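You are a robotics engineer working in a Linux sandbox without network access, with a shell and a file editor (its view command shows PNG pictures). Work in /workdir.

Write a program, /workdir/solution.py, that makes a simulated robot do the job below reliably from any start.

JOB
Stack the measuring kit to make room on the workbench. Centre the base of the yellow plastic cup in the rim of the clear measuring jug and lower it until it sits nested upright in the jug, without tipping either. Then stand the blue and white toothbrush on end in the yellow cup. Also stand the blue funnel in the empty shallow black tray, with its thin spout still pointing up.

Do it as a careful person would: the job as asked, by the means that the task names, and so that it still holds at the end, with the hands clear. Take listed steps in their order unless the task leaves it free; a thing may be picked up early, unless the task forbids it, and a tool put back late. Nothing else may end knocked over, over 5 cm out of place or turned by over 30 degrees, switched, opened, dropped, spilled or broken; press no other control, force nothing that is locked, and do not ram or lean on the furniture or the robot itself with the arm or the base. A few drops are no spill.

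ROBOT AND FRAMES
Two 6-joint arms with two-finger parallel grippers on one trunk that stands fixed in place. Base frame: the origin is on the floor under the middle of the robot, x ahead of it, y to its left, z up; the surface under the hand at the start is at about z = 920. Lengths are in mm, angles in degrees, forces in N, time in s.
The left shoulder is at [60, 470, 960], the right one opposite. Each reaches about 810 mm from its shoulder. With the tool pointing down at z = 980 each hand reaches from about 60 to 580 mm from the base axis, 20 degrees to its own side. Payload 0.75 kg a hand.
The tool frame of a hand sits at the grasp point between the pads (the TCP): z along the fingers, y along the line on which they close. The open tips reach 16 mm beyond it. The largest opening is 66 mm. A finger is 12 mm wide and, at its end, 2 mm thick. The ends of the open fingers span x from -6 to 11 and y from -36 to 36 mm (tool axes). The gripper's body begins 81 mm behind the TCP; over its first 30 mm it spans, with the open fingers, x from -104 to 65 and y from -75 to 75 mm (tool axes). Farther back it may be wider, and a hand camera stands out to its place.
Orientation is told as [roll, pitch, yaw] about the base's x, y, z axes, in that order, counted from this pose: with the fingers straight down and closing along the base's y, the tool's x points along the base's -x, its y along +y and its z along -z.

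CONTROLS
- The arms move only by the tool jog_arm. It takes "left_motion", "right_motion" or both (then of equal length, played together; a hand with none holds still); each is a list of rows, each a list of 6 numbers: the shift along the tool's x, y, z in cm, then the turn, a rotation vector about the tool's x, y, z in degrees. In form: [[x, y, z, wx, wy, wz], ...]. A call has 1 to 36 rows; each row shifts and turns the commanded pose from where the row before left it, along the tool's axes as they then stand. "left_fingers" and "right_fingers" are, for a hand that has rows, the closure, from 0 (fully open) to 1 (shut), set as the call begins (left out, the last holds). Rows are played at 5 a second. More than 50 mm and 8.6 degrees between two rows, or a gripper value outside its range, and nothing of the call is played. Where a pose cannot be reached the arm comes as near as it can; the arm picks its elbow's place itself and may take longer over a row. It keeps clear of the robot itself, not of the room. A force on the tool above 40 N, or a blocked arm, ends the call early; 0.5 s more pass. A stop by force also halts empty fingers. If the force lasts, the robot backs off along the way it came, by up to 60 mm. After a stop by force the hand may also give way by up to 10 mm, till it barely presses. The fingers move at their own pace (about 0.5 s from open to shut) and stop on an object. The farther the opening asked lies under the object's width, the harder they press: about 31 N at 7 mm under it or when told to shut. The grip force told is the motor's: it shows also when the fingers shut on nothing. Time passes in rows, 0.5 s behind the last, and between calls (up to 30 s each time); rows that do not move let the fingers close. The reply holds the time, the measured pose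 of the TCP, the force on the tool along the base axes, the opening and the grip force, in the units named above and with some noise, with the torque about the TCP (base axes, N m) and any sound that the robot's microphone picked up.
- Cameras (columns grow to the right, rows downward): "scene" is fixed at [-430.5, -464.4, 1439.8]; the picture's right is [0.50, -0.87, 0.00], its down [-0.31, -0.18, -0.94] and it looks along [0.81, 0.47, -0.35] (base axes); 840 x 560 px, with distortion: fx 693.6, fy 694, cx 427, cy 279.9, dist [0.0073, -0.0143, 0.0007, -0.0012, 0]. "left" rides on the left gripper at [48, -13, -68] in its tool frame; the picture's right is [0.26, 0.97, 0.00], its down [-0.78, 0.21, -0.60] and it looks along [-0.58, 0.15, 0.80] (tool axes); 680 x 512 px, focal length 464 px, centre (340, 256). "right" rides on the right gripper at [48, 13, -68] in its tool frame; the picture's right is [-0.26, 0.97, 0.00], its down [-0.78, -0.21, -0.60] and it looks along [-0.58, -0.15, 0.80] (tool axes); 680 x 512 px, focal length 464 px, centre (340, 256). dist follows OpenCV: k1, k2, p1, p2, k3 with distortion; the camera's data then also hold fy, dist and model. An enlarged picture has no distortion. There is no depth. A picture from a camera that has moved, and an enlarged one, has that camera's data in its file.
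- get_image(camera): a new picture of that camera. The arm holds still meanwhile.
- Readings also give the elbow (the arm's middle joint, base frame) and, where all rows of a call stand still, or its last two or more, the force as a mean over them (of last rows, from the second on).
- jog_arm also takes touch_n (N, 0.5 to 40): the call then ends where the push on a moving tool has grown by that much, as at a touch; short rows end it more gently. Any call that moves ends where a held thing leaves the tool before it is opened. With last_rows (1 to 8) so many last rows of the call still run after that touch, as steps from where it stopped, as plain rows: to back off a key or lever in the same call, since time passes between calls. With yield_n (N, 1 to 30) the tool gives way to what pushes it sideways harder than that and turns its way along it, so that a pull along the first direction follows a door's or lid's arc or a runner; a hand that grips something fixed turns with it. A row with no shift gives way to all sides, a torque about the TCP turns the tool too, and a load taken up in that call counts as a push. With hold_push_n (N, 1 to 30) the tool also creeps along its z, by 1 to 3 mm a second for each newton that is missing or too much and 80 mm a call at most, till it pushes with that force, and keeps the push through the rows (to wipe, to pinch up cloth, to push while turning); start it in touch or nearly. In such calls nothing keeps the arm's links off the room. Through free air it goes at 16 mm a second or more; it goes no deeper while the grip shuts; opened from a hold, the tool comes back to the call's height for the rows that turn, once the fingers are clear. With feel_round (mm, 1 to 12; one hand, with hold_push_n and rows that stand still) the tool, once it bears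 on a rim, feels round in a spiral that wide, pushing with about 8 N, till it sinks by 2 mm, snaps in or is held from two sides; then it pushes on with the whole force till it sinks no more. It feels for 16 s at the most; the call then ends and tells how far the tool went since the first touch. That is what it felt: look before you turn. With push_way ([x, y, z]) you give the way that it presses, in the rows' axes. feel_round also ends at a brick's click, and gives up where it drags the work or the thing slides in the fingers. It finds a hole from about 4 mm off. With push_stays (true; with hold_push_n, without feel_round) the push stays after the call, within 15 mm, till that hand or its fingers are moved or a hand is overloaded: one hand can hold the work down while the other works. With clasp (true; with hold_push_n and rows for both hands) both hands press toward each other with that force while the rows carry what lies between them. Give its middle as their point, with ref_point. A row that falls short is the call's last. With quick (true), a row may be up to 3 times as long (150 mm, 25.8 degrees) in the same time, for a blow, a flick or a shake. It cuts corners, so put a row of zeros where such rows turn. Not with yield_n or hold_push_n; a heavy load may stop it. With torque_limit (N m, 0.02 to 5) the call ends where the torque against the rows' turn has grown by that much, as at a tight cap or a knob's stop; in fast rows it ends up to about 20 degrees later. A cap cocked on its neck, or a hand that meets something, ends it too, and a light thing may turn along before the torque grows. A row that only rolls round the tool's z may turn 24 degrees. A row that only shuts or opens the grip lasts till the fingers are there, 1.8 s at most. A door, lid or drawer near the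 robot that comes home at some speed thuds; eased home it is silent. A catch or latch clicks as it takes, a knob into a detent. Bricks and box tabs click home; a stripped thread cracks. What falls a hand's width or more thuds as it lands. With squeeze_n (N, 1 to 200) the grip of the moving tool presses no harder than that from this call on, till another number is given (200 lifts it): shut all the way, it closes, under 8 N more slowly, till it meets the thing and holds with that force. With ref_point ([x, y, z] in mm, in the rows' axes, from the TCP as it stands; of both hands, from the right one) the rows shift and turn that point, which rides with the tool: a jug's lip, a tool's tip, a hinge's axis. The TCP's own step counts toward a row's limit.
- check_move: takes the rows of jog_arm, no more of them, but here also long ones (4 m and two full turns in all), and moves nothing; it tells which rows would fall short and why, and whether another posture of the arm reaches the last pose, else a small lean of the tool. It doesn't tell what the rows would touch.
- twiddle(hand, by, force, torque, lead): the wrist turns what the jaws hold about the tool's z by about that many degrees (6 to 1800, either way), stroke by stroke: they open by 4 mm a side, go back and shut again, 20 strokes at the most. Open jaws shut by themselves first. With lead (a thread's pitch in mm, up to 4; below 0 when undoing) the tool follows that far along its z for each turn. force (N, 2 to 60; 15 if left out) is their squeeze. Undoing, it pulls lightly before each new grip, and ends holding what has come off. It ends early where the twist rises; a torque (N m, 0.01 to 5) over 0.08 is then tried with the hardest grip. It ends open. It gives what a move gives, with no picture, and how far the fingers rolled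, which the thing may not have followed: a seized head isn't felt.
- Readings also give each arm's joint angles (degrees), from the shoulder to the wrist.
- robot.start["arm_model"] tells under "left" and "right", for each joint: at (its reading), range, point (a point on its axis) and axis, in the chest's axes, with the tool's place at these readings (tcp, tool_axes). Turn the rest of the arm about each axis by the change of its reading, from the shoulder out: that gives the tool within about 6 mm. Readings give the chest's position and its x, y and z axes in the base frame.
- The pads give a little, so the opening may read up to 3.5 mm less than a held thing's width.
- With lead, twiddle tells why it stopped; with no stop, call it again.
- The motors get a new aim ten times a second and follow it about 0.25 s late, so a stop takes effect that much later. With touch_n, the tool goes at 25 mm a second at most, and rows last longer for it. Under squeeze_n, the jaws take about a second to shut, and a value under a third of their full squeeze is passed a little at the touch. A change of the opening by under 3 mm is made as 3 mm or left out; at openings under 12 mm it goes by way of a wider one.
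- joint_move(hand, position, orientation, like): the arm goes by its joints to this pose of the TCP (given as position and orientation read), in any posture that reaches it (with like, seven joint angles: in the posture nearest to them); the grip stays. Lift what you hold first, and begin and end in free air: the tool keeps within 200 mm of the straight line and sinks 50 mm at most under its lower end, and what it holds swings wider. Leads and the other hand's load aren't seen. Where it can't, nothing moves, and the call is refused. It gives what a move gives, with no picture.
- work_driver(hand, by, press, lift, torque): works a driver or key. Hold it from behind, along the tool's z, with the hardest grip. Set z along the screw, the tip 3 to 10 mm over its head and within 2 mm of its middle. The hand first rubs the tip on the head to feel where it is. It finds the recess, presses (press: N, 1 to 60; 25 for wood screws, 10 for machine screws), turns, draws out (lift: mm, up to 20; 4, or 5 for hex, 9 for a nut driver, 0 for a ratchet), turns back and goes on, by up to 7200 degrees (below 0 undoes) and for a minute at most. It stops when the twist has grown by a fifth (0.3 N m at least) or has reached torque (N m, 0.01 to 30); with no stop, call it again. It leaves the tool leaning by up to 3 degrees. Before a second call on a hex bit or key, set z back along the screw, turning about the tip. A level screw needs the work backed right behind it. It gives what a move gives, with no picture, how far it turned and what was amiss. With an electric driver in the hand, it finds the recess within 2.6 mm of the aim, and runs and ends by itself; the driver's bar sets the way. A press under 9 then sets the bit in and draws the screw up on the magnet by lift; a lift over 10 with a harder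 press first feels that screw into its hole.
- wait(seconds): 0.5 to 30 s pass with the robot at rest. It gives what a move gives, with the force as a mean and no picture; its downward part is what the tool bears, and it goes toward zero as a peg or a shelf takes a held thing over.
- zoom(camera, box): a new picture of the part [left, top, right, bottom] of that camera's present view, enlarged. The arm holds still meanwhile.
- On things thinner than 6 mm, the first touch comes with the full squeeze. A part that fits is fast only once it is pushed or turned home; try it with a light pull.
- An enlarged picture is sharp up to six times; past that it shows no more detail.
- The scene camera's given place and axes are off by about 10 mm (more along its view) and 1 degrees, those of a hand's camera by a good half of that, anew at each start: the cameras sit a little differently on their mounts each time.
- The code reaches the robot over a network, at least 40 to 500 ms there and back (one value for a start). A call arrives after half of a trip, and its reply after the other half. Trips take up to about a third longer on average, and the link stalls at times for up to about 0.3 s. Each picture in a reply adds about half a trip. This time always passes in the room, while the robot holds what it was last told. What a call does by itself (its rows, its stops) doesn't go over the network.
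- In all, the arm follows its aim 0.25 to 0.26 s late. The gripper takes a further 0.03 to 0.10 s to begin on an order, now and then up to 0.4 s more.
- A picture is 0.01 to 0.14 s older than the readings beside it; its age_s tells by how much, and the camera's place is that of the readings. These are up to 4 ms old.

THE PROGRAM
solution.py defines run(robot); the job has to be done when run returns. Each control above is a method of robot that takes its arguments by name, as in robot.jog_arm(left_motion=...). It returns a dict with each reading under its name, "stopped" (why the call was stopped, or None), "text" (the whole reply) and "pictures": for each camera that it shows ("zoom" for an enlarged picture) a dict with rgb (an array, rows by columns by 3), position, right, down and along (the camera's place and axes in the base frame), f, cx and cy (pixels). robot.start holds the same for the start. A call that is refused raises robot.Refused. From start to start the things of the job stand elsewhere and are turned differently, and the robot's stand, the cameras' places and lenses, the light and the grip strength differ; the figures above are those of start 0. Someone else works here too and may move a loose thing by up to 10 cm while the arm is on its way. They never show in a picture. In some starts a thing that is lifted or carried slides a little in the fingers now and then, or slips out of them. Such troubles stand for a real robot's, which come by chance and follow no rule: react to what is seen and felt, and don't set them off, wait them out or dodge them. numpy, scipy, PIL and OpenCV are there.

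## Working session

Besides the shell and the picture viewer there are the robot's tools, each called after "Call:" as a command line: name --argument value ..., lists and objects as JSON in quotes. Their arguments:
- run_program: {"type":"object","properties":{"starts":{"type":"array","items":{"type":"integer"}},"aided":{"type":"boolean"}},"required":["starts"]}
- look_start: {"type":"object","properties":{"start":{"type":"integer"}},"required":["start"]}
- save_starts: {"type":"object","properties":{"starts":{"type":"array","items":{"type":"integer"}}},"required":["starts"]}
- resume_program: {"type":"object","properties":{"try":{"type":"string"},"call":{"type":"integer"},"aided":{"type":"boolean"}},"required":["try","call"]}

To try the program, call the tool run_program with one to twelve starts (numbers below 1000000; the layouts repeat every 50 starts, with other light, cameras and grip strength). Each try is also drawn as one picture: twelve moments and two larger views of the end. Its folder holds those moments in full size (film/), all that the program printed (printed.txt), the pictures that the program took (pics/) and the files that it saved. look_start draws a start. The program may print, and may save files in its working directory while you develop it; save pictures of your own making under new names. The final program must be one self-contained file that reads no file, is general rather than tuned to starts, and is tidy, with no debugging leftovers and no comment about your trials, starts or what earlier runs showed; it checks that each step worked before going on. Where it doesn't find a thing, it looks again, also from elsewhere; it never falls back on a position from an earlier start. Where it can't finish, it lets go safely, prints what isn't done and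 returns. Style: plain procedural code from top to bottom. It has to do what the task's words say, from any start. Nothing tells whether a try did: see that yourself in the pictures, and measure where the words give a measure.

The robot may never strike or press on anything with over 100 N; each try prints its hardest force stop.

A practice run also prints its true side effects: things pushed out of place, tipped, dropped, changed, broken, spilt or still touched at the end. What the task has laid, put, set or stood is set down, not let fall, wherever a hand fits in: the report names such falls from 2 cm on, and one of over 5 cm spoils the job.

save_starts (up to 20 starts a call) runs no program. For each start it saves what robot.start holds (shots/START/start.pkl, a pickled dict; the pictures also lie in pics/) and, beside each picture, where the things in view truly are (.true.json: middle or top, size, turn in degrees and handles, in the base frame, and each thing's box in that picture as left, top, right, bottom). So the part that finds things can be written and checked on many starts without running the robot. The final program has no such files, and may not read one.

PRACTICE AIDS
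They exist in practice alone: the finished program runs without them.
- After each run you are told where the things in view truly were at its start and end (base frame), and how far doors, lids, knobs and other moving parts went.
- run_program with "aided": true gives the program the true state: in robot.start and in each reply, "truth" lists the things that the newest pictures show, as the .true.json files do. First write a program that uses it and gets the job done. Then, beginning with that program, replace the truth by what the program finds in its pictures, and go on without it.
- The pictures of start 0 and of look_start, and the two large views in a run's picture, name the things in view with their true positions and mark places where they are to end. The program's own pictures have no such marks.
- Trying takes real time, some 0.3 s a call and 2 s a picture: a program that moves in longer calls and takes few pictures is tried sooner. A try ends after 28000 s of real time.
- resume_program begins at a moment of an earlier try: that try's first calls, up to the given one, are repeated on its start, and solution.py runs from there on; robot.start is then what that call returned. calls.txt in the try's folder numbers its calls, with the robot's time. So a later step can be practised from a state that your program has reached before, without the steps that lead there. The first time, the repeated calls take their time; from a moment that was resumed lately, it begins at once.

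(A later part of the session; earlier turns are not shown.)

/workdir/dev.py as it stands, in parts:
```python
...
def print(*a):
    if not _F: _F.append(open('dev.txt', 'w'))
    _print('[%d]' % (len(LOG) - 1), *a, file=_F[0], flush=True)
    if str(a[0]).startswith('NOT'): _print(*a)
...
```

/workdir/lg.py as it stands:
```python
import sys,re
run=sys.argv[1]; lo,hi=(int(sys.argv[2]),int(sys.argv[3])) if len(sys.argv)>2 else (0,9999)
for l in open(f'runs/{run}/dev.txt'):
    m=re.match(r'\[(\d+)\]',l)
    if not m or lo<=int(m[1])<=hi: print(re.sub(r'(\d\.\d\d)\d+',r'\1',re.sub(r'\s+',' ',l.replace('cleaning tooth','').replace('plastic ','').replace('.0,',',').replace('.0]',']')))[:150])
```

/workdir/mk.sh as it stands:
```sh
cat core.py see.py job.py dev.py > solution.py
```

Call:
run_program --starts '[20,21,22,23,24,25,26,27,28,29]'

```text
start 20: the program ran to its end; ended at 340 s after 132 calls; force stops 0; side effects: none; picture: runs/017_start20/film.png
truly, at the start (base frame, mm): plastic cup middle [551.0, -335.0, 970.0], turned -108.0 degrees; jug top [410.0, -65.0, 924.0], turned -77.0 degrees; cleaning toothbrush middle [400.0, -341.0, 928.0], turned 47.0 degrees; beaker top [551.0, -335.0, 924.0], turned -108.0 degrees; funnel middle [402.0, 425.0, 982.0], turned -141.0 degrees; hex key middle [400.0, -540.0, 922.0], turned -10.0 degrees; usb stick middle [540.0, -560.0, 924.0], turned -30.0 degrees; wet pawn middle [620.0, -450.0, 949.0], turned -90.0 degrees; wet cube middle [620.0, -530.0, 939.0], turned -70.0 degrees; smudged paper towel middle [424.0, -786.0, 922.0], its own corners [[328.0, -613.0, 923.0], [258.0, -882.0, 896.0], [520.0, -959.0, 923.0], [597.0, -690.0, 923.0]], 100% lying open; washer start key middle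 [669.0, -325.0, 966.0], slid to -0.0 (shut 0.0, open 2.0); measuring jug middle [413.0, -79.0, 992.0], turned -77.0 degrees; draining tray middle [450.0, 120.0, 929.0], turned -90.0 degrees; drip tray middle [680.0, -490.0, 929.0], turned -90.0 degrees
truly, at the end (base frame, mm): plastic cup middle [410.0, -64.0, 974.0], turned -89.0 degrees; jug top [410.0, -65.0, 924.0], turned -77.0 degrees; cleaning toothbrush middle [421.0, -41.0, 1022.0], turned 73.0 degrees; beaker top [410.0, -64.0, 928.0], turned -89.0 degrees; funnel middle [446.0, 113.0, 986.0], turned -130.0 degrees; hex key middle [400.0, -540.0, 922.0], turned -10.0 degrees; usb stick middle [540.0, -560.0, 924.0], turned -30.0 degrees; wet pawn middle [620.0, -450.0, 949.0], turned -90.0 degrees; wet cube middle [620.0, -530.0, 939.0], turned -70.0 degrees
truly, parts that move: washer start key slides from 0 (shut) to 2 (open) mm: -0 at the start, -0 to -0 on the way, -0 at the end; washer timer dial turns from 0 (shut) to 180 (open) degrees: 0 at the start, 0 to 0 on the way, 0 at the end; curing box door turns from 0 (shut) to 110 (open) degrees: 0 at the start, 0 to 0 on the way, 0 at the end; curing box timer dial turns from 0 (shut) to 180 (open) degrees: 0 at the start, 0 to 0 on the way, 0 at the end; curing box start key slides from 0 (shut) to 2 (open) mm: -0 at the start, -0 to -0 on the way, -0 at the end
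done: the cup nested in the jug
done: the toothbrush stood in the cup
done: the funnel stood in the tray

start 21: the program ran to its end; ended at 319 s after 129 calls; force stops 0; side effects: none; picture: runs/017_start21/film.png
truly, at the start (base frame, mm): plastic cup middle [442.0, -287.0, 970.0], turned 80.0 degrees; jug top [550.0, -111.0, 924.0], turned -67.0 degrees; cleaning toothbrush middle [449.0, -402.0, 928.0], turned 160.0 degrees; beaker top [442.0, -287.0, 924.0], turned 80.0 degrees; funnel middle [485.0, 450.0, 982.0], turned -55.0 degrees; hex key middle [400.0, -490.0, 922.0], turned -10.0 degrees; usb stick middle [540.0, -510.0, 924.0], turned -30.0 degrees; smudged paper towel middle [424.0, -736.0, 922.0], its own corners [[328.0, -563.0, 923.0], [258.0, -832.0, 896.0], [520.0, -909.0, 923.0], [597.0, -640.0, 923.0]], 100% lying open; wet cube middle [620.0, -480.0, 939.0], turned -70.0 degrees; wet pawn middle [620.0, -400.0, 949.0], turned -90.0 degrees; silicone mat middle [468.0, -797.0, 921.0], its own corners [[320.0, -557.0, 921.0], [304.0, -1026.0, 921.0], [616.0, -1037.0, 921.0], [632.0, -568.0, 921.0]], 100% lying open; drip tray middle [680.0, -440.0, 929.0], turned -90.0 degrees
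truly, at the end (base frame, mm): plastic cup middle [541.0, -109.0, 974.0], turned 68.0 degrees; jug top [550.0, -111.0, 924.0], turned -67.0 degrees; cleaning toothbrush middle [557.0, -90.0, 1021.0], turned 58.0 degrees; beaker top [541.0, -109.0, 928.0], turned 68.0 degrees; funnel middle [416.0, 86.0, 986.0], turned -134.0 degrees; hex key middle [400.0, -490.0, 922.0], turned -10.0 degrees; usb stick middle [540.0, -510.0, 924.0], turned -30.0 degrees; wet pawn middle [620.0, -400.0, 949.0], turned -90.0 degrees; wet cube middle [620.0, -480.0, 939.0], turned -70.0 degrees; smudged paper towel middle [424.0, -736.0, 922.0], its own corners [[328.0, -563.0, 923.0], [258.0, -832.0, 896.0], [520.0, -909.0, 923.0], [597.0, -640.0, 923.0]], 100% lying open
truly, parts that move: washer timer dial turns from 0 (shut) to 180 (open) degrees: 0 at the start, 0 to 0 on the way, 0 at the end; washer start key slides from 0 (shut) to 2 (open) mm: -0 at the start, -0 to -0 on the way, -0 at the end; curing box door turns from 0 (shut) to 110 (open) degrees: 0 at the start, 0 to 0 on the way, 0 at the end; curing box timer dial turns from 0 (shut) to 180 (open) degrees: 0 at the start, 0 to 0 on the way, 0 at the end; curing box start key slides from 0 (shut) to 2 (open) mm: -0 at the start, -0 to -0 on the way, -0 at the end
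done: the cup nested in the jug
done: the toothbrush stood in the cup
done: the funnel stood in the tray

start 22: the program ran to its end; ended at 282 s after 136 calls; force stops 0; side effects: none; picture: runs/017_start22/film.png
truly, at the start (base frame, mm): plastic cup middle [508.0, -294.0, 970.0], turned 100.0 degrees; jug top [427.0, -146.0, 924.0], turned 173.0 degrees; cleaning toothbrush middle [342.0, -395.0, 928.0], turned -37.0 degrees; beaker top [508.0, -294.0, 924.0], turned 100.0 degrees; funnel middle [451.0, 467.0, 982.0], turned 125.0 degrees; draining tray top [381.0, 130.0, 922.0], turned 5.0 degrees; hex key middle [350.0, -490.0, 922.0], turned -10.0 degrees; usb stick middle [490.0, -510.0, 924.0], turned -30.0 degrees; wet cube middle [570.0, -480.0, 939.0], turned -70.0 degrees; wet pawn middle [570.0, -400.0, 949.0], turned -90.0 degrees; smudged paper towel middle [374.0, -736.0, 922.0], its own corners [[278.0, -563.0, 923.0], [208.0, -832.0, 896.0], [470.0, -909.0, 923.0], [547.0, -640.0, 923.0]], 100% lying open; measuring jug middle [412.0, -144.0, 992.0], turned 173.0 degrees; drip tray middle [630.0, -440.0, 929.0], turned -90.0 degrees; washer start key middle [619.0, -275.0, 966.0], slid to -0.0 (shut 0.0, open 2.0); draining tray middle [381.0, 130.0, 929.0], turned 5.0 degrees; silicone mat middle [418.0, -797.0, 921.0], its own corners [[270.0, -557.0, 921.0], [254.0, -1026.0, 921.0], [566.0, -1037.0, 921.0], [582.0, -568.0, 921.0]], 100% lying open
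truly, at the end (base frame, mm): plastic cup middle [425.0, -145.0, 974.0], turned 82.0 degrees; jug top [427.0, -146.0, 924.0], turned 173.0 degrees; cleaning toothbrush middle [446.0, -133.0, 1022.0], turned 36.0 degrees; beaker top [425.0, -145.0, 928.0], turned 82.0 degrees; funnel middle [383.0, 134.0, 986.0], turned 50.0 degrees; draining tray top [381.0, 130.0, 922.0], turned 5.0 degrees; hex key middle [350.0, -490.0, 922.0], turned -10.0 degrees; usb stick middle [490.0, -510.0, 924.0], turned -30.0 degrees; wet cube middle [570.0, -480.0, 939.0], turned -70.0 degrees; wet pawn middle [570.0, -400.0, 949.0], turned -90.0 degrees; measuring jug middle [412.0, -144.0, 992.0], turned 173.0 degrees; smudged paper towel middle [374.0, -736.0, 922.0], its own corners [[278.0, -563.0, 923.0], [208.0, -832.0, 896.0], [470.0, -909.0, 923.0], [547.0, -640.0, 923.0]], 100% lying open; curing box door middle [624.0, 203.0, 1113.0], turned to 0.0 degrees (shut 0.0, open 110.0); draining tray middle [381.0, 130.0, 929.0], turned 5.0 degrees; washer start key middle [619.0, -275.0, 966.0], slid to -0.0 (shut 0.0, open 2.0); drip tray middle [630.0, -440.0, 929.0], turned -90.0 degrees
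truly, parts that move: washer start key slides from 0 (shut) to 2 (open) mm: -0 at the start, -0 to -0 on the way, -0 at the end; curing box door turns from 0 (shut) to 110 (open) degrees: 0 at the start, 0 to 0 on the way, 0 at the end; washer timer dial turns from 0 (shut) to 180 (open) degrees: 0 at the start, 0 to 0 on the way, 0 at the end; curing box timer dial turns from 0 (shut) to 180 (open) degrees: 0 at the start, 0 to 0 on the way, 0 at the end; curing box start key slides from 0 (shut) to 2 (open) mm: -0 at the start, -0 to -0 on the way, -0 at the end; bench scale tare button slides from 0 (shut) to 2 (open) mm: -0 at the start, -0 to -0 on the way, -0 at the end
the brush is not where it was
done: the cup nested in the jug
done: the toothbrush stood in the cup
done: the funnel stood in the tray

start 23: the program ran to its end; ended at 279 s after 141 calls; force stops 0; side effects: none; picture: runs/017_start23/film.png
truly, at the start (base frame, mm): plastic cup middle [485.0, -300.0, 970.0], turned 92.0 degrees; cleaning toothbrush middle [370.0, -361.0, 928.0], turned 107.0 degrees; beaker top [485.0, -300.0, 924.0], turned 92.0 degrees; funnel middle [425.0, 445.0, 982.0], turned 97.0 degrees; draining tray top [408.0, 156.0, 922.0], turned -85.0 degrees; hex key middle [400.0, -490.0, 922.0], turned -10.0 degrees; usb stick middle [540.0, -510.0, 924.0], turned -30.0 degrees; smudged paper towel middle [424.0, -736.0, 922.0], its own corners [[328.0, -563.0, 923.0], [258.0, -832.0, 896.0], [520.0, -909.0, 923.0], [597.0, -640.0, 923.0]], 100% lying open; wet cube middle [620.0, -480.0, 939.0], turned -70.0 degrees; wet pawn middle [620.0, -400.0, 949.0], turned -90.0 degrees; draining tray middle [408.0, 156.0, 929.0], turned -85.0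 degrees; measuring jug middle [511.0, -160.0, 992.0], turned 22.0 degrees; silicone mat middle [468.0, -797.0, 921.0], its own corners [[320.0, -557.0, 921.0], [304.0, -1026.0, 921.0], [616.0, -1037.0, 921.0], [632.0, -568.0, 921.0]], 100% lying open; drip tray middle [680.0, -440.0, 929.0], turned -90.0 degrees
truly, at the end (base frame, mm): plastic cup middle [494.0, -164.0, 974.0], turned 49.0 degrees; jug top [497.0, -166.0, 924.0], turned 22.0 degrees; cleaning toothbrush middle [506.0, -151.0, 1014.0], turned 49.0 degrees; beaker top [494.0, -164.0, 928.0], turned 49.0 degrees; funnel middle [414.0, 162.0, 986.0], turned 54.0 degrees; hex key middle [400.0, -490.0, 922.0], turned -10.0 degrees; usb stick middle [540.0, -510.0, 924.0], turned -30.0 degrees; measuring jug middle [511.0, -160.0, 992.0], turned 22.0 degrees; draining tray middle [408.0, 156.0, 929.0], turned -85.0 degrees; wet pawn middle [620.0, -400.0, 949.0], turned -90.0 degrees; wet cube middle [620.0, -480.0, 939.0], turned -70.0 degrees; smudged paper towel middle [424.0, -736.0, 922.0], its own corners [[328.0, -563.0, 923.0], [258.0, -832.0, 896.0], [520.0, -909.0, 923.0], [597.0, -640.0, 923.0]], 100% lying open
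truly, parts that move: washer timer dial turns from 0 (shut) to 180 (open) degrees: 0 at the start, 0 to 0 on the way, 0 at the end; washer start key slides from 0 (shut) to 2 (open) mm: -0 at the start, -0 to -0 on the way, -0 at the end; curing box door turns from 0 (shut) to 110 (open) degrees: 0 at the start, 0 to 0 on the way, 0 at the end; curing box timer dial turns from 0 (shut) to 180 (open) degrees: 0 at the start, 0 to 0 on the way, 0 at the end; curing box start key slides from 0 (shut) to 2 (open) mm: -0 at the start, -0 to -0 on the way, -0 at the end; bench scale tare button slides from 0 (shut) to 2 (open) mm: -0 at the start, -0 to -0 on the way, -0 at the end
the cup is not where it was
done: the cup nested in the jug
done: the toothbrush stood in the cup
done: the funnel stood in the tray

start 24: the program ran to its end; ended at 258 s after 123 calls; force stops 0; side effects: none; picture: runs/017_start24/film.png
truly, at the start (base frame, mm): plastic cup middle [453.0, -369.0, 970.0], turned -140.0 degrees; jug top [345.0, -55.0, 924.0], turned -141.0 degrees; cleaning toothbrush middle [306.0, -349.0, 928.0], turned -101.0 degrees; beaker top [453.0, -369.0, 924.0], turned -140.0 degrees; funnel middle [345.0, 462.0, 982.0], turned -85.0 degrees; draining tray top [363.0, 178.0, 922.0], turned 127.0 degrees; hex key middle [350.0, -490.0, 922.0], turned -10.0 degrees; usb stick middle [490.0, -510.0, 924.0], turned -30.0 degrees; wet cube middle [570.0, -480.0, 939.0], turned -70.0 degrees; wet pawn middle [570.0, -400.0, 949.0], turned -90.0 degrees; smudged paper towel middle [374.0, -736.0, 922.0], its own corners [[278.0, -563.0, 923.0], [208.0, -832.0, 896.0], [470.0, -909.0, 923.0], [547.0, -640.0, 923.0]], 100% lying open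; draining tray middle [363.0, 178.0, 929.0], turned 127.0 degrees; drip tray middle [630.0, -440.0, 929.0], turned -90.0 degrees; silicone mat middle [418.0, -797.0, 921.0], its own corners [[270.0, -557.0, 921.0], [254.0, -1026.0, 921.0], [566.0, -1037.0, 921.0], [582.0, -568.0, 921.0]], 100% lying open; washer start key middle [619.0, -275.0, 966.0], slid to -0.0 (shut 0.0, open 2.0); curing box door middle [624.0, 203.0, 1113.0], turned to 0.0 degrees (shut 0.0, open 110.0)
truly, at the end (base frame, mm): plastic cup middle [345.0, -54.0, 974.0], turned -111.0 degrees; jug top [345.0, -55.0, 924.0], turned -141.0 degrees; cleaning toothbrush middle [363.0, -38.0, 1022.0], turned 48.0 degrees; beaker top [345.0, -54.0, 928.0], turned -111.0 degrees; funnel middle [361.0, 171.0, 986.0], turned -99.0 degrees; draining tray top [363.0, 178.0, 922.0], turned 127.0 degrees; hex key middle [350.0, -490.0, 922.0], turned -10.0 degrees; usb stick middle [490.0, -510.0, 924.0], turned -30.0 degrees; wet cube middle [570.0, -480.0, 939.0], turned -70.0 degrees; wet pawn middle [570.0, -400.0, 949.0], turned -90.0 degrees; draining tray middle [363.0, 178.0, 929.0], turned 127.0 degrees; smudged paper towel middle [374.0, -736.0, 922.0], its own corners [[278.0, -563.0, 923.0], [208.0, -832.0, 896.0], [470.0, -909.0, 923.0], [547.0, -640.0, 923.0]], 100% lying open; curing box door middle [624.0, 203.0, 1113.0], turned to 0.0 degrees (shut 0.0, open 110.0)
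truly, parts that move: washer start key slides from 0 (shut) to 2 (open) mm: -0 at the start, -0 to -0 on the way, -0 at the end; curing box door turns from 0 (shut) to 110 (open) degrees: 0 at the start, 0 to 0 on the way, 0 at the end; washer timer dial turns from 0 (shut) to 180 (open) degrees: 0 at the start, 0 to 0 on the way, 0 at the end; curing box timer dial turns from 0 (shut) to 180 (open) degrees: 0 at the start, 0 to 0 on the way, 0 at the end; curing box start key slides from 0 (shut) to 2 (open) mm: -0 at the start, -0 to -0 on the way, -0 at the end
done: the cup nested in the jug
done: the toothbrush stood in the cup
done: the funnel stood in the tray

start 25: the program ran to its end; ended at 295 s after 148 calls; force stops 0; side effects: none; picture: runs/017_start25/film.png
truly, at the start (base frame, mm): plastic cup middle [444.0, -268.0, 970.0], turned 2.0 degrees; jug top [505.0, -33.0, 924.0], turned 165.0 degrees; cleaning toothbrush middle [452.0, -371.0, 928.0], turned 159.0 degrees; beaker top [444.0, -268.0, 924.0], turned 2.0 degrees; funnel middle [550.0, 412.0, 982.0], turned 33.0 degrees; draining tray top [441.0, 149.0, 922.0], turned 2.0 degrees; hex key middle [450.0, -490.0, 922.0], turned -10.0 degrees; usb stick middle [590.0, -510.0, 924.0], turned -30.0 degrees; smudged paper towel middle [474.0, -736.0, 922.0], its own corners [[378.0, -563.0, 923.0], [308.0, -832.0, 896.0], [570.0, -909.0, 923.0], [647.0, -640.0, 923.0]], 100% lying open; draining tray middle [441.0, 149.0, 929.0], turned 2.0 degrees; wet cube middle [670.0, -480.0, 939.0], turned -70.0 degrees; wet pawn middle [670.0, -400.0, 949.0], turned -90.0 degrees
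truly, at the end (base frame, mm): plastic cup middle [505.0, -26.0, 974.0], turned 3.0 degrees; jug top [505.0, -28.0, 924.0], turned 171.0 degrees; cleaning toothbrush middle [514.0, -11.0, 1014.0], turned 60.0 degrees; beaker top [505.0, -26.0, 928.0], turned 3.0 degrees; funnel middle [447.0, 151.0, 986.0], turned 42.0 degrees; hex key middle [450.0, -490.0, 922.0], turned -10.0 degrees; usb stick middle [590.0, -510.0, 924.0], turned -30.0 degrees; draining tray middle [441.0, 149.0, 929.0], turned 2.0 degrees
truly, parts that move: washer timer dial turns from 0 (shut) to 180 (open) degrees: 0 at the start, 0 to 0 on the way, 0 at the end; washer start key slides from 0 (shut) to 2 (open) mm: -0 at the start, -0 to -0 on the way, -0 at the end; curing box door turns from 0 (shut) to 110 (open) degrees: 0 at the start, 0 to 0 on the way, 0 at the end; curing box timer dial turns from 0 (shut) to 180 (open) degrees: 0 at the start, 0 to 0 on the way, 0 at the end; curing box start key slides from 0 (shut) to 2 (open) mm: -0 at the start, -0 to -0 on the way, -0 at the end; bench scale tare button slides from 0 (shut) to 2 (open) mm: -0 at the start, -0 to -0 on the way, -0 at the end
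the cup is not where it was
done: the cup nested in the jug
done: the toothbrush stood in the cup
done: the funnel stood in the tray

start 26: the program ran to its end; ended at 274 s after 130 calls; force stops 0; side effects: none; picture: runs/017_start26/film.png
truly, at the start (base frame, mm): plastic cup middle [495.0, -455.0, 970.0], turned -174.0 degrees; jug top [404.0, -135.0, 924.0], turned -39.0 degrees; cleaning toothbrush middle [406.0, -397.0, 928.0], turned -104.0 degrees; beaker top [495.0, -455.0, 924.0], turned -174.0 degrees; funnel middle [522.0, 357.0, 982.0], turned 21.0 degrees; draining tray top [412.0, 155.0, 922.0], turned -169.0 degrees; hex key middle [400.0, -540.0, 922.0], turned -10.0 degrees; usb stick middle [540.0, -560.0, 924.0], turned -30.0 degrees; wet pawn middle [620.0, -450.0, 949.0], turned -90.0 degrees; measuring jug middle [415.0, -144.0, 992.0], turned -39.0 degrees; wet cube middle [620.0, -530.0, 939.0], turned -70.0 degrees; draining tray middle [412.0, 155.0, 929.0], turned -169.0 degrees; smudged paper towel middle [424.0, -786.0, 922.0], its own corners [[328.0, -613.0, 923.0], [258.0, -882.0, 896.0], [520.0, -959.0, 923.0], [597.0, -690.0, 923.0]], 100% lying open; washer start key middle [669.0, -325.0, 966.0], slid to -0.0 (shut 0.0, open 2.0); drip tray middle [680.0, -490.0, 929.0], turned -90.0 degrees
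truly, at the end (base frame, mm): plastic cup middle [408.0, -141.0, 974.0], turned -149.0 degrees; jug top [404.0, -135.0, 924.0], turned -39.0 degrees; cleaning toothbrush middle [429.0, -130.0, 1022.0], turned 28.0 degrees; beaker top [408.0, -141.0, 928.0], turned -149.0 degrees; funnel middle [419.0, 150.0, 986.0], turned -29.0 degrees; hex key middle [400.0, -540.0, 922.0], turned -10.0 degrees; usb stick middle [540.0, -560.0, 924.0], turned -30.0 degrees; measuring jug middle [415.0, -144.0, 992.0], turned -39.0 degrees; wet pawn middle [620.0, -450.0, 949.0], turned -90.0 degrees; draining tray middle [412.0, 155.0, 929.0], turned -169.0 degrees; wet cube middle [620.0, -530.0, 939.0], turned -70.0 degrees
truly, parts that move: washer start key slides from 0 (shut) to 2 (open) mm: -0 at the start, -0 to -0 on the way, -0 at the end; washer timer dial turns from 0 (shut) to 180 (open) degrees: 0 at the start, 0 to 0 on the way, 0 at the end; curing box door turns from 0 (shut) to 110 (open) degrees: 0 at the start, 0 to 0 on the way, 0 at the end; curing box timer dial turns from 0 (shut) to 180 (open) degrees: 0 at the start, 0 to 0 on the way, 0 at the end; curing box start key slides from 0 (shut) to 2 (open) mm: -0 at the start, -0 to -0 on the way, -0 at the end; bench scale tare button slides from 0 (shut) to 2 (open) mm: -0 at the start, -0 to -0 on the way, -0 at the end
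done: the cup nested in the jug
done: the toothbrush stood in the cup
done: the funnel stood in the tray

start 27: the program ran to its end; ended at 323 s after 140 calls; force stops 0; side effects: none; picture: runs/017_start27/film.png
truly, at the start (base frame, mm): plastic cup middle [460.0, -288.0, 970.0], turned 117.0 degrees; jug top [377.0, -79.0, 924.0], turned -31.0 degrees; cleaning toothbrush middle [332.0, -394.0, 928.0], turned 10.0 degrees; beaker top [460.0, -288.0, 924.0], turned 117.0 degrees; funnel middle [418.0, 389.0, 982.0], turned 74.0 degrees; draining tray top [386.0, 170.0, 922.0], turned 32.0 degrees; hex key middle [350.0, -490.0, 922.0], turned -10.0 degrees; usb stick middle [490.0, -510.0, 924.0], turned -30.0 degrees; wet cube middle [570.0, -480.0, 939.0], turned -70.0 degrees; wet pawn middle [570.0, -400.0, 949.0], turned -90.0 degrees; smudged paper towel middle [374.0, -736.0, 922.0], its own corners [[278.0, -563.0, 923.0], [208.0, -832.0, 896.0], [470.0, -909.0, 923.0], [547.0, -640.0, 923.0]], 100% lying open; draining tray middle [386.0, 170.0, 929.0], turned 32.0 degrees; drip tray middle [630.0, -440.0, 929.0], turned -90.0 degrees; silicone mat middle [418.0, -797.0, 921.0], its own corners [[270.0, -557.0, 921.0], [254.0, -1026.0, 921.0], [566.0, -1037.0, 921.0], [582.0, -568.0, 921.0]], 100% lying open; curing box door middle [624.0, 203.0, 1113.0], turned to 0.0 degrees (shut 0.0, open 110.0); wet tower middle [670.0, -480.0, 960.0], turned -30.0 degrees
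truly, at the end (base frame, mm): plastic cup middle [382.0, -80.0, 974.0], turned 118.0 degrees; jug top [377.0, -79.0, 924.0], turned -31.0 degrees; cleaning toothbrush middle [398.0, -62.0, 1022.0], turned 47.0 degrees; beaker top [382.0, -80.0, 928.0], turned 118.0 degrees; funnel middle [387.0, 176.0, 986.0], turned 74.0 degrees; hex key middle [350.0, -490.0, 922.0], turned -10.0 degrees; usb stick middle [490.0, -510.0, 924.0], turned -30.0 degrees; wet pawn middle [570.0, -400.0, 949.0], turned -90.0 degrees; wet cube middle [570.0, -480.0, 939.0], turned -70.0 degrees; draining tray middle [386.0, 170.0, 929.0], turned 32.0 degrees; smudged paper towel middle [374.0, -736.0, 922.0], its own corners [[278.0, -563.0, 923.0], [208.0, -832.0, 896.0], [470.0, -909.0, 923.0], [547.0, -640.0, 923.0]], 100% lying open; curing box door middle [624.0, 203.0, 1113.0], turned to 0.0 degrees (shut 0.0, open 110.0); measuring jug middle [390.0, -86.0, 992.0], turned -31.0 degrees; washer start key middle [619.0, -275.0, 966.0], slid to -0.0 (shut 0.0, open 2.0); drip tray middle [630.0, -440.0, 929.0], turned -90.0 degrees
truly, parts that move: curing box door turns from 0 (shut) to 110 (open) degrees: 0 at the start, 0 to 0 on the way, 0 at the end; washer start key slides from 0 (shut) to 2 (open) mm: -0 at the start, -0 to -0 on the way, -0 at the end; washer timer dial turns from 0 (shut) to 180 (open) degrees: 0 at the start, 0 to 0 on the way, 0 at the end; curing box timer dial turns from 0 (shut) to 180 (open) degrees: 0 at the start, 0 to 0 on the way, 0 at the end; curing box start key slides from 0 (shut) to 2 (open) mm: -0 at the start, -0 to -0 on the way, -0 at the end; bench scale tare button slides from 0 (shut) to 2 (open) mm: -0 at the start, -0 to -0 on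 the way, -0 at the end
the cup is not where it was
the jug is not where it was
the jug is not where it was
done: the cup nested in the jug
done: the toothbrush stood in the cup
done: the funnel stood in the tray

start 28: the program ran to its end; ended at 307 s after 147 calls; force stops 0; side effects: none; picture: runs/017_start28/film.png
truly, at the start (base frame, mm): plastic cup middle [469.0, -336.0, 970.0], turned -11.0 degrees; jug top [387.0, -128.0, 924.0], turned 98.0 degrees; cleaning toothbrush middle [354.0, -346.0, 928.0], turned 100.0 degrees; beaker top [469.0, -336.0, 924.0], turned -11.0 degrees; funnel middle [383.0, 405.0, 982.0], turned 24.0 degrees; draining tray top [449.0, 143.0, 922.0], turned 153.0 degrees; hex key middle [400.0, -490.0, 922.0], turned -10.0 degrees; usb stick middle [540.0, -510.0, 924.0], turned -30.0 degrees; smudged paper towel middle [424.0, -736.0, 922.0], its own corners [[328.0, -563.0, 923.0], [258.0, -832.0, 896.0], [520.0, -909.0, 923.0], [597.0, -640.0, 923.0]], 100% lying open; wet cube middle [620.0, -480.0, 939.0], turned -70.0 degrees; wet pawn middle [620.0, -400.0, 949.0], turned -90.0 degrees; measuring jug middle [385.0, -114.0, 992.0], turned 98.0 degrees; draining tray middle [449.0, 143.0, 929.0], turned 153.0 degrees; silicone mat middle [468.0, -797.0, 921.0], its own corners [[320.0, -557.0, 921.0], [304.0, -1026.0, 921.0], [616.0, -1037.0, 921.0], [632.0, -568.0, 921.0]], 100% lying open; drip tray middle [680.0, -440.0, 929.0], turned -90.0 degrees
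truly, at the end (base frame, mm): plastic cup middle [392.0, -132.0, 974.0], turned 9.0 degrees; jug top [387.0, -128.0, 924.0], turned 98.0 degrees; cleaning toothbrush middle [413.0, -118.0, 1022.0], turned 40.0 degrees; beaker top [392.0, -132.0, 928.0], turned 9.0 degrees; funnel middle [455.0, 143.0, 986.0], turned 13.0 degrees; draining tray top [449.0, 143.0, 922.0], turned 153.0 degrees; hex key middle [400.0, -490.0, 922.0], turned -10.0 degrees; usb stick middle [540.0, -510.0, 924.0], turned -30.0 degrees; measuring jug middle [385.0, -114.0, 992.0], turned 98.0 degrees; wet cube middle [620.0, -480.0, 939.0], turned -70.0 degrees; wet pawn middle [620.0, -400.0, 949.0], turned -90.0 degrees; smudged paper towel middle [424.0, -736.0, 922.0], its own corners [[328.0, -563.0, 923.0], [258.0, -832.0, 896.0], [520.0, -909.0, 923.0], [597.0, -640.0, 923.0]], 100% lying open
truly, parts that move: washer timer dial turns from 0 (shut) to 180 (open) degrees: 0 at the start, 0 to 0 on the way, 0 at the end; washer start key slides from 0 (shut) to 2 (open) mm: -0 at the start, -0 to -0 on the way, -0 at the end; curing box door turns from 0 (shut) to 110 (open) degrees: 0 at the start, 0 to 0 on the way, 0 at the end; curing box timer dial turns from 0 (shut) to 180 (open) degrees: 0 at the start, 0 to 0 on the way, 0 at the end; curing box start key slides from 0 (shut) to 2 (open) mm: -0 at the start, -0 to -0 on the way, -0 at the end
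putting the brush back
done: the cup nested in the jug
done: the toothbrush stood in the cup
done: the funnel stood in the tray

start 29: the program ran to its end; ended at 263 s after 125 calls; force stops 0; side effects: none; picture: runs/017_start29/film.png
truly, at the start (base frame, mm): plastic cup middle [453.0, -283.0, 970.0], turned 0.0 degrees; cleaning toothbrush middle [290.0, -322.0, 928.0], turned -68.0 degrees; beaker top [453.0, -283.0, 924.0], turned 0.0 degrees; funnel middle [465.0, 439.0, 982.0], turned 153.0 degrees; draining tray top [338.0, 166.0, 922.0], turned -135.0 degrees; hex key middle [350.0, -490.0, 922.0], turned -10.0 degrees; usb stick middle [490.0, -510.0, 924.0], turned -30.0 degrees; wet cube middle [570.0, -480.0, 939.0], turned -70.0 degrees; wet pawn middle [570.0, -400.0, 949.0], turned -90.0 degrees; smudged paper towel middle [374.0, -736.0, 922.0], its own corners [[278.0, -563.0, 923.0], [208.0, -832.0, 896.0], [470.0, -909.0, 923.0], [547.0, -640.0, 923.0]], 100% lying open; draining tray middle [338.0, 166.0, 929.0], turned -135.0 degrees; drip tray middle [630.0, -440.0, 929.0], turned -90.0 degrees; measuring jug middle [356.0, -111.0, 992.0], turned -115.0 degrees; silicone mat middle [418.0, -797.0, 921.0], its own corners [[270.0, -557.0, 921.0], [254.0, -1026.0, 921.0], [566.0, -1037.0, 921.0], [582.0, -568.0, 921.0]], 100% lying open; washer start key middle [619.0, -275.0, 966.0], slid to -0.0 (shut 0.0, open 2.0); curing box door middle [624.0, 203.0, 1113.0], turned to 0.0 degrees (shut 0.0, open 110.0)
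truly, at the end (base frame, mm): plastic cup middle [353.0, -94.0, 974.0], turned 23.0 degrees; jug top [356.0, -94.0, 924.0], turned -108.0 degrees; cleaning toothbrush middle [373.0, -80.0, 1022.0], turned 39.0 degrees; funnel middle [338.0, 171.0, 986.0], turned 91.0 degrees; hex key middle [350.0, -490.0, 922.0], turned -10.0 degrees; usb stick middle [490.0, -510.0, 924.0], turned -30.0 degrees; wet pawn middle [570.0, -400.0, 949.0], turned -90.0 degrees; wet cube middle [570.0, -480.0, 939.0], turned -70.0 degrees; draining tray middle [338.0, 166.0, 929.0], turned -135.0 degrees; measuring jug middle [352.0, -108.0, 992.0], turned -108.0 degrees; smudged paper towel middle [374.0, -736.0, 922.0], its own corners [[278.0, -563.0, 923.0], [208.0, -832.0, 896.0], [470.0, -909.0, 923.0], [547.0, -640.0, 923.0]], 100% lying open; curing box door middle [624.0, 203.0, 1113.0], turned to 0.0 degrees (shut 0.0, open 110.0); washer start key middle [619.0, -275.0, 966.0], slid to -0.0 (shut 0.0, open 2.0); drip tray middle [630.0, -440.0, 929.0], turned -90.0 degrees
truly, parts that move: washer start key slides from 0 (shut) to 2 (open) mm: -0 at the start, -0 to -0 on the way, -0 at the end; curing box door turns from 0 (shut) to 110 (open) degrees: 0 at the start, 0 to 0 on the way, 0 at the end; washer timer dial turns from 0 (shut) to 180 (open) degrees: 0 at the start, 0 to 0 on the way, 0 at the end; curing box timer dial turns from 0 (shut) to 180 (open) degrees: 0 at the start, 0 to 0 on the way, 0 at the end; curing box start key slides from 0 (shut) to 2 (open) mm: -0 at the start, -0 to -0 on the way, -0 at the end; bench scale tare button slides from 0 (shut) to 2 (open) mm: -0 at the start, -0 to -0 on the way, -0 at the end
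done: the cup nested in the jug
done: the toothbrush stood in the cup
done: the funnel stood in the tray
```

```bash
cd /workdir && cp solution.py solution_017.py && python - <<'EOF'
import glob,cv2,numpy as np
ims=[]
for s in range(20,30):
    f=sorted(glob.glob(f'runs/017_start{s}/film/*.png'))[-1]; im=cv2.imread(f)
    hsv=cv2.cvtColor(im,cv2.COLOR_BGR2HSV); h,w=im.shape[:2]
    m=((hsv[...,0]>100)&(hsv[...,0]<118)&(hsv[...,1]>110)&(hsv[...,2]>70)).astype(np.uint8)
    n,l,st,c=cv2.connectedComponentsWithStats(cv2.morphologyEx(m,cv2.MORPH_OPEN,np.ones((5,5),np.uint8)))
    x,y=c[1+np.argmax(st[1:,4])].astype(int) if n>1 else (w//2,h//2)
    x=np.clip(x,130,w-130); y=np.clip(y,100,h-100)
    t=cv2.resize(im[y-100:y+100,x-130:x+130],None,fx=1.25,fy=1.25,interpolation=cv2.INTER_CUBIC); cv2.putText(t,str(s),(5,22),0,.8,(0,255,0),2); ims.append(t)
cv2.imwrite('v/a.jpg',np.vstack([np.hstack(ims[:5]),np.hstack(ims[5:])]))
EOF
```

```text
(no output)
```

View /workdir/v/a.jpg

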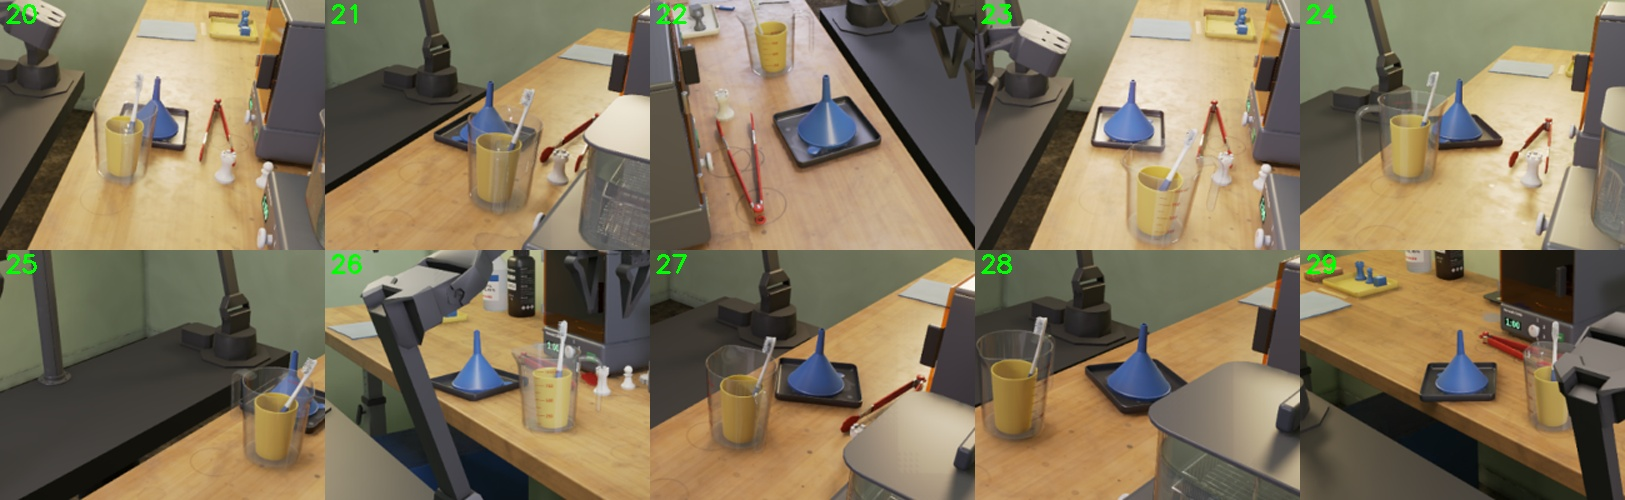

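```bash
cd /workdir && for r in 012_start11 012_start13 013_start50 016_start252 011_start2; do echo "== $r"; n=$(grep "stands" runs/$r/dev.txt | tail -1 | sed 's/\[\([0-9]*\)\].*/\1/'); python lg.py $r $((n-11)) $n | cut -c1-125; done; python - <<'EOF'
import glob,os
for s in (25,28,29):
    print(s,' '.join(os.path.basename(f)[:5] for f in sorted(glob.glob(f'runs/017_start{s}/pics/*.png'))[19:]))
EOF
```

```text
== 012_start11
[88] T brush [349, -80, 1179] tilt 79 yaw 22.0 
[89] watch nested cup [-0.4 0.2 0. ] 
[89] in hand 7 32 0.42 [-42.8 5.5 38.5] [ 41.8 -4.8 -38.9] was [-37.6 4.9 38.3] [ 45.8 -4.2 -34.1] gap 7.4 
[90] T brush [352, -79, 1183] tilt 73 yaw 24.0 
[91] watch nested cup [-0.3 0.1 0. ] 
[91] in hand 7 29 0.39 [-47.8 7.2 38.2] [ 39.2 -6.4 -41.3] was [-42.8 5.5 38.5] [ 41.8 -4.8 -38.9] gap 7.4 
[92] T cup [342, -92, 974] tilt 1 yaw 142.0 
[92] T brush [366, -69, 1045] tilt 68 yaw 19.0 
[93] T cup [345, -89, 977] tilt 5 yaw 142.0 
[93] T jug^ [343, -91, 925] tilt None yaw 43.0 
[93] T brush [366, -68, 1026] tilt 67 yaw 20.0 
[93] T measuring jug [354, -81, 993] tilt 1 yaw 43.0 
[93] down [ 1.1 0. -0.1] 
[94] T cup [341, -95, 974] tilt 0 yaw 143.0 
[94] T jug^ [343, -91, 924] tilt None yaw 43.0 
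[94] T brush [359, -79, 1020] tilt 76 yaw 12.0 
[94] T measuring jug [354, -81, 992] tilt 0 yaw 43.0 
[95] T brush [359, -106, 1013] tilt 86 yaw -28.0 
[96] T brush [358, -107, 1013] tilt 86 yaw -30.0 
[99] stands 0.80 
== 012_start13
[85] T brush [425, -94, 1197] tilt 83 yaw 32.0 
[86] T brush [425, -93, 1197] tilt 83 yaw 34.0 
[86] watch nested cup [0.2 0.2 0. ] 
[86] in hand 1 50 0.62 [-40.2 1.6 36.8] [ 52.1 -1.7 -23.9] was [-39.3 -0.3 32.6] [ 51.9 -0.3 -24.3] gap 8.2 
[87] T brush [425, -87, 1174] tilt 82 yaw 24.0 
[88] T brush [425, -87, 1173] tilt 82 yaw 24.0 
[88] watch nested cup [-0. 0.4 0. ] 
[88] in hand 1 43 0.56 [-40.5 3.3 37.4] [ 52.1 -3.1 -23.7] was [-40.2 1.6 36.8] [ 52.1 -1.7 -23.9] gap 8.2 
[89] T brush [431, -83, 1037] tilt 81 yaw 12.0 
[90] T brush [432, -84, 1022] tilt 81 yaw 13.0 
[90] down [-1. -1.1 1. ] 
[91] T brush [422, -121, 1011] tilt 109 yaw -71.0 
[96] stands 0.53 
== 013_start50
[141] watch nested cup [-0.4 0.3 0. ] 
[141] brush in hand 0.95 [-33.8 -0.1 30. ] [ 51.9 0.2 -24.3] was [-38.7 -0.1 33.6] [ 51.8 0.2 -24.4] gap 4.6 
[142] T brush [415, -72, 1171] tilt 93 yaw 46.0 
[143] watch nested cup [-0.5 0.4 0. ] 
[143] brush in hand 0.96 [-33.9 -0.1 29.9] [ 52. 0.2 -24.2] was [-33.8 -0.1 30. ] [ 51.9 0.2 -24.3] gap 4.6 
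[144] T brush [418, -66, 1037] tilt 92 yaw 57.0 
[145] T brush [418, -63, 1020] tilt 92 yaw 57.0 
[145] down [-0.2 -0.4 2.9] 
[146] T brush [419, -63, 1012] tilt 106 yaw 53.0 
[152] stands 0.9 
== 016_start252
[89] T brush [460, -349, 1171] tilt 43 yaw 4.0 
[90] T brush [579, -155, 1188] tilt 82 yaw 33.0 
[91] T brush [579, -154, 1188] tilt 82 yaw 33.0 
[91] watch nested cup [ 0.7 -0.3 0. ] False 
[91] brush in hand 0.83 [46.6 1. 38.9] [-51.8 0.1 -24.4] was [46.7 1. 35.8] [-51.9 0.1 -24.2] gap 7.7 
[92] T brush [578, -155, 1172] tilt 82 yaw 29.0 
[93] T brush [579, -155, 1171] tilt 82 yaw 29.0 
[93] watch nested cup [ 0.8 -0.4 0. ] False 
[93] brush in hand 0.87 [46.8 1. 38.8] [-51.9 0.1 -24.3] was [46.6 1. 38.9] [-51.8 0.1 -24.4] gap 7.7 
[94] T brush [584, -151, 1045] tilt 73 yaw 28.0 
[95] T brush [585, -152, 1021] tilt 71 yaw 30.0 
[95] down [ 0.7 -2. 2.4] 
[96] T cup [569, -160, 974] tilt 0 yaw -108.0 
[96] T brush [586, -152, 1014] tilt 61 yaw 29.0 
[100] stands 0.9 379.60 
== 011_start2
[87] T brush [559, -132, 1181] tilt 82 yaw 23.0 
[88] T brush [559, -133, 1181] tilt 82 yaw 22.0 
[88] watch nested cup [-0.5 0.9 0. ] 
[89] in hand 1 44 0.57 [45.1 -3.9 36.7] [-51.7 3. -24.6] was [44.1 -2.4 36.1] [-51.9 2.3 -24.3] gap 7.0 
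[90] T brush [567, -128, 1041] tilt 71 yaw 25.0 
[91] T brush [569, -129, 1022] tilt 70 yaw 28.0 
[91] down [ 0.9 -3.2 0.6] 
[92] T brush [569, -129, 1021] tilt 70 yaw 28.0 
[93] T brush [571, -132, 1014] tilt 65 yaw 25.0 
[98] stands 0.89 
25 042_r 044_r 047_l 051_r 058_r 062_r 064_r 066_r 069_l 073_r 080_r 085_r 089_r 090_l 092_r 107_r 109_l 111_r 116_r 119_r 129_l 131_l 141_r 144_l 146_l 148_r 152_l 156_l 162_l 165_r 166_l 174_l
28 042_r 044_r 047_l 051_r 054_r 061_r 065_r 066_l 068_r 080_r 082_l 084_r 090_r 092_r 113_l 115_r 119_r 121_r 131_l 133_l 141_r 143_l 146_l 148_r 152_l 155_l 159_l 163_r 164_l 174_l
29 042_r 044_r 047_l 051_r 056_r 061_r 065_r 066_l 068_r 080_r 082_l 088_r 094_r 096_r 107_l 109_l 117_r 120_l 122_l 124_r 129_l 131_l 136_l 139_r 140_l 150_l
```

```bash
cd /workdir && python - <<'EOF'
import glob,cv2,numpy as np
rows=[]
for s,ns in ((25,('066','107','141','090','131')),(29,('044','080','117','066','109'))):
    r=[]
    for n in ns:
        f=glob.glob(f'runs/017_start{s}/pics/{n}_*.png')[0]; im=cv2.imread(f)[0:360,130:560].copy(); cv2.putText(im,f'{s}:{n}',(5,350),0,.8,(0,255,0),2); r.append(cv2.resize(im,None,fx=.8,fy=.8,interpolation=cv2.INTER_AREA))
    rows.append(np.hstack(r))
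cv2.imwrite('v/a.jpg',np.vstack(rows))
EOF
```

```text
(no output)
```

View /workdir/v/a.jpg

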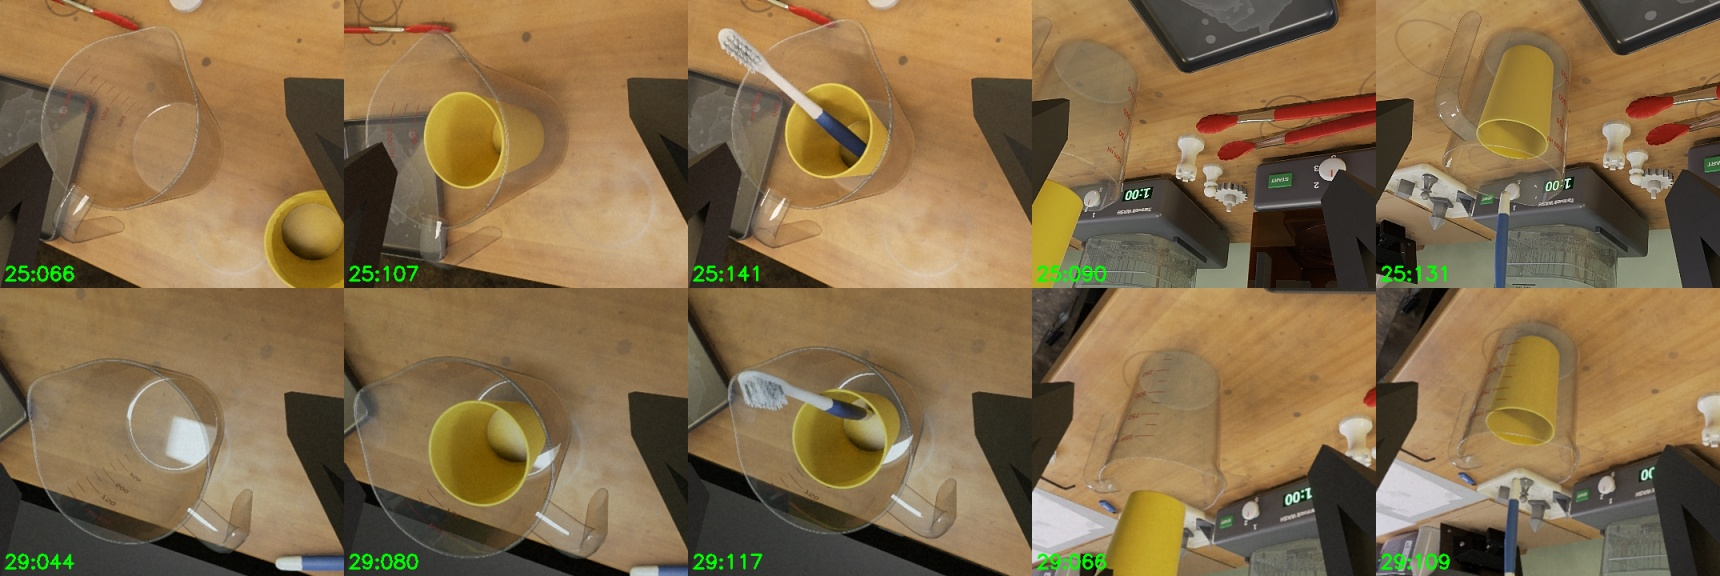

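```bash
cd /workdir && sh mk.sh
```

```text
(no output)
```

Call:
run_program --starts '[25,29]' --aided true

```text
start 25: the program ran to its end; ended at 298 s after 148 calls; force stops 0; side effects: none; picture: runs/018_start25/film.png
truly, at the start (base frame, mm): plastic cup middle [444.0, -268.0, 970.0], turned 2.0 degrees; jug top [505.0, -33.0, 924.0], turned 165.0 degrees; cleaning toothbrush middle [452.0, -371.0, 928.0], turned 159.0 degrees; beaker top [444.0, -268.0, 924.0], turned 2.0 degrees; funnel middle [550.0, 412.0, 982.0], turned 33.0 degrees; draining tray top [441.0, 149.0, 922.0], turned 2.0 degrees; hex key middle [450.0, -490.0, 922.0], turned -10.0 degrees; usb stick middle [590.0, -510.0, 924.0], turned -30.0 degrees; smudged paper towel middle [474.0, -736.0, 922.0], its own corners [[378.0, -563.0, 923.0], [308.0, -832.0, 896.0], [570.0, -909.0, 923.0], [647.0, -640.0, 923.0]], 100% lying open; draining tray middle [441.0, 149.0, 929.0], turned 2.0 degrees; wet cube middle [670.0, -480.0, 939.0], turned -70.0 degrees; wet pawn middle [670.0, -400.0, 949.0], turned -90.0 degrees
truly, at the end (base frame, mm): plastic cup middle [498.0, -26.0, 974.0], turned -23.0 degrees; jug top [505.0, -34.0, 924.0], turned 164.0 degrees; cleaning toothbrush middle [511.0, -5.0, 1022.0], turned 64.0 degrees; beaker top [498.0, -26.0, 928.0], turned -23.0 degrees; funnel middle [446.0, 152.0, 986.0], turned 42.0 degrees; hex key middle [450.0, -490.0, 922.0], turned -10.0 degrees; usb stick middle [590.0, -510.0, 924.0], turned -30.0 degrees; draining tray middle [441.0, 149.0, 929.0], turned 2.0 degrees
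truly, parts that move: washer timer dial turns from 0 (shut) to 180 (open) degrees: 0 at the start, 0 to 0 on the way, 0 at the end; washer start key slides from 0 (shut) to 2 (open) mm: -0 at the start, -0 to -0 on the way, -0 at the end; curing box door turns from 0 (shut) to 110 (open) degrees: 0 at the start, 0 to 0 on the way, 0 at the end; curing box timer dial turns from 0 (shut) to 180 (open) degrees: 0 at the start, 0 to 0 on the way, 0 at the end; curing box start key slides from 0 (shut) to 2 (open) mm: -0 at the start, -0 to -0 on the way, -0 at the end; bench scale tare button slides from 0 (shut) to 2 (open) mm: -0 at the start, -0 to -0 on the way, -0 at the end

start 29: the program ran to its end; ended at 264 s after 128 calls; force stops 0; side effects: none; picture: runs/018_start29/film.png
truly, at the start (base frame, mm): plastic cup middle [453.0, -283.0, 970.0], turned 0.0 degrees; cleaning toothbrush middle [290.0, -322.0, 928.0], turned -68.0 degrees; beaker top [453.0, -283.0, 924.0], turned 0.0 degrees; funnel middle [465.0, 439.0, 982.0], turned 153.0 degrees; draining tray top [338.0, 166.0, 922.0], turned -135.0 degrees; hex key middle [350.0, -490.0, 922.0], turned -10.0 degrees; usb stick middle [490.0, -510.0, 924.0], turned -30.0 degrees; wet cube middle [570.0, -480.0, 939.0], turned -70.0 degrees; wet pawn middle [570.0, -400.0, 949.0], turned -90.0 degrees; smudged paper towel middle [374.0, -736.0, 922.0], its own corners [[278.0, -563.0, 923.0], [208.0, -832.0, 896.0], [470.0, -909.0, 923.0], [547.0, -640.0, 923.0]], 100% lying open; draining tray middle [338.0, 166.0, 929.0], turned -135.0 degrees; drip tray middle [630.0, -440.0, 929.0], turned -90.0 degrees; measuring jug middle [356.0, -111.0, 992.0], turned -115.0 degrees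; silicone mat middle [418.0, -797.0, 921.0], its own corners [[270.0, -557.0, 921.0], [254.0, -1026.0, 921.0], [566.0, -1037.0, 921.0], [582.0, -568.0, 921.0]], 100% lying open; washer start key middle [619.0, -275.0, 966.0], slid to -0.0 (shut 0.0, open 2.0); curing box door middle [624.0, 203.0, 1113.0], turned to 0.0 degrees (shut 0.0, open 110.0)
truly, at the end (base frame, mm): plastic cup middle [360.0, -97.0, 974.0], turned 12.0 degrees; jug top [362.0, -98.0, 924.0], turned -115.0 degrees; cleaning toothbrush middle [380.0, -82.0, 1022.0], turned 40.0 degrees; beaker top [360.0, -97.0, 928.0], turned 12.0 degrees; funnel middle [338.0, 171.0, 986.0], turned 90.0 degrees; hex key middle [350.0, -490.0, 922.0], turned -10.0 degrees; usb stick middle [490.0, -510.0, 924.0], turned -30.0 degrees; wet pawn middle [570.0, -400.0, 949.0], turned -90.0 degrees; wet cube middle [570.0, -480.0, 939.0], turned -70.0 degrees; draining tray middle [338.0, 166.0, 929.0], turned -135.0 degrees; measuring jug middle [356.0, -111.0, 992.0], turned -115.0 degrees; smudged paper towel middle [374.0, -736.0, 922.0], its own corners [[278.0, -563.0, 923.0], [208.0, -832.0, 896.0], [470.0, -909.0, 923.0], [547.0, -640.0, 923.0]], 100% lying open; curing box door middle [624.0, 203.0, 1113.0], turned to 0.0 degrees (shut 0.0, open 110.0); washer start key middle [619.0, -275.0, 966.0], slid to -0.0 (shut 0.0, open 2.0); drip tray middle [630.0, -440.0, 929.0], turned -90.0 degrees
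truly, parts that move: washer start key slides from 0 (shut) to 2 (open) mm: -0 at the start, -0 to -0 on the way, -0 at the end; curing box door turns from 0 (shut) to 110 (open) degrees: 0 at the start, 0 to 0 on the way, 0 at the end; washer timer dial turns from 0 (shut) to 180 (open) degrees: 0 at the start, 0 to 0 on the way, 0 at the end; curing box timer dial turns from 0 (shut) to 180 (open) degrees: 0 at the start, 0 to 0 on the way, 0 at the end; curing box start key slides from 0 (shut) to 2 (open) mm: -0 at the start, -0 to -0 on the way, -0 at the end; bench scale tare button slides from 0 (shut) to 2 (open) mm: -0 at the start, -0 to -0 on the way, -0 at the end
```

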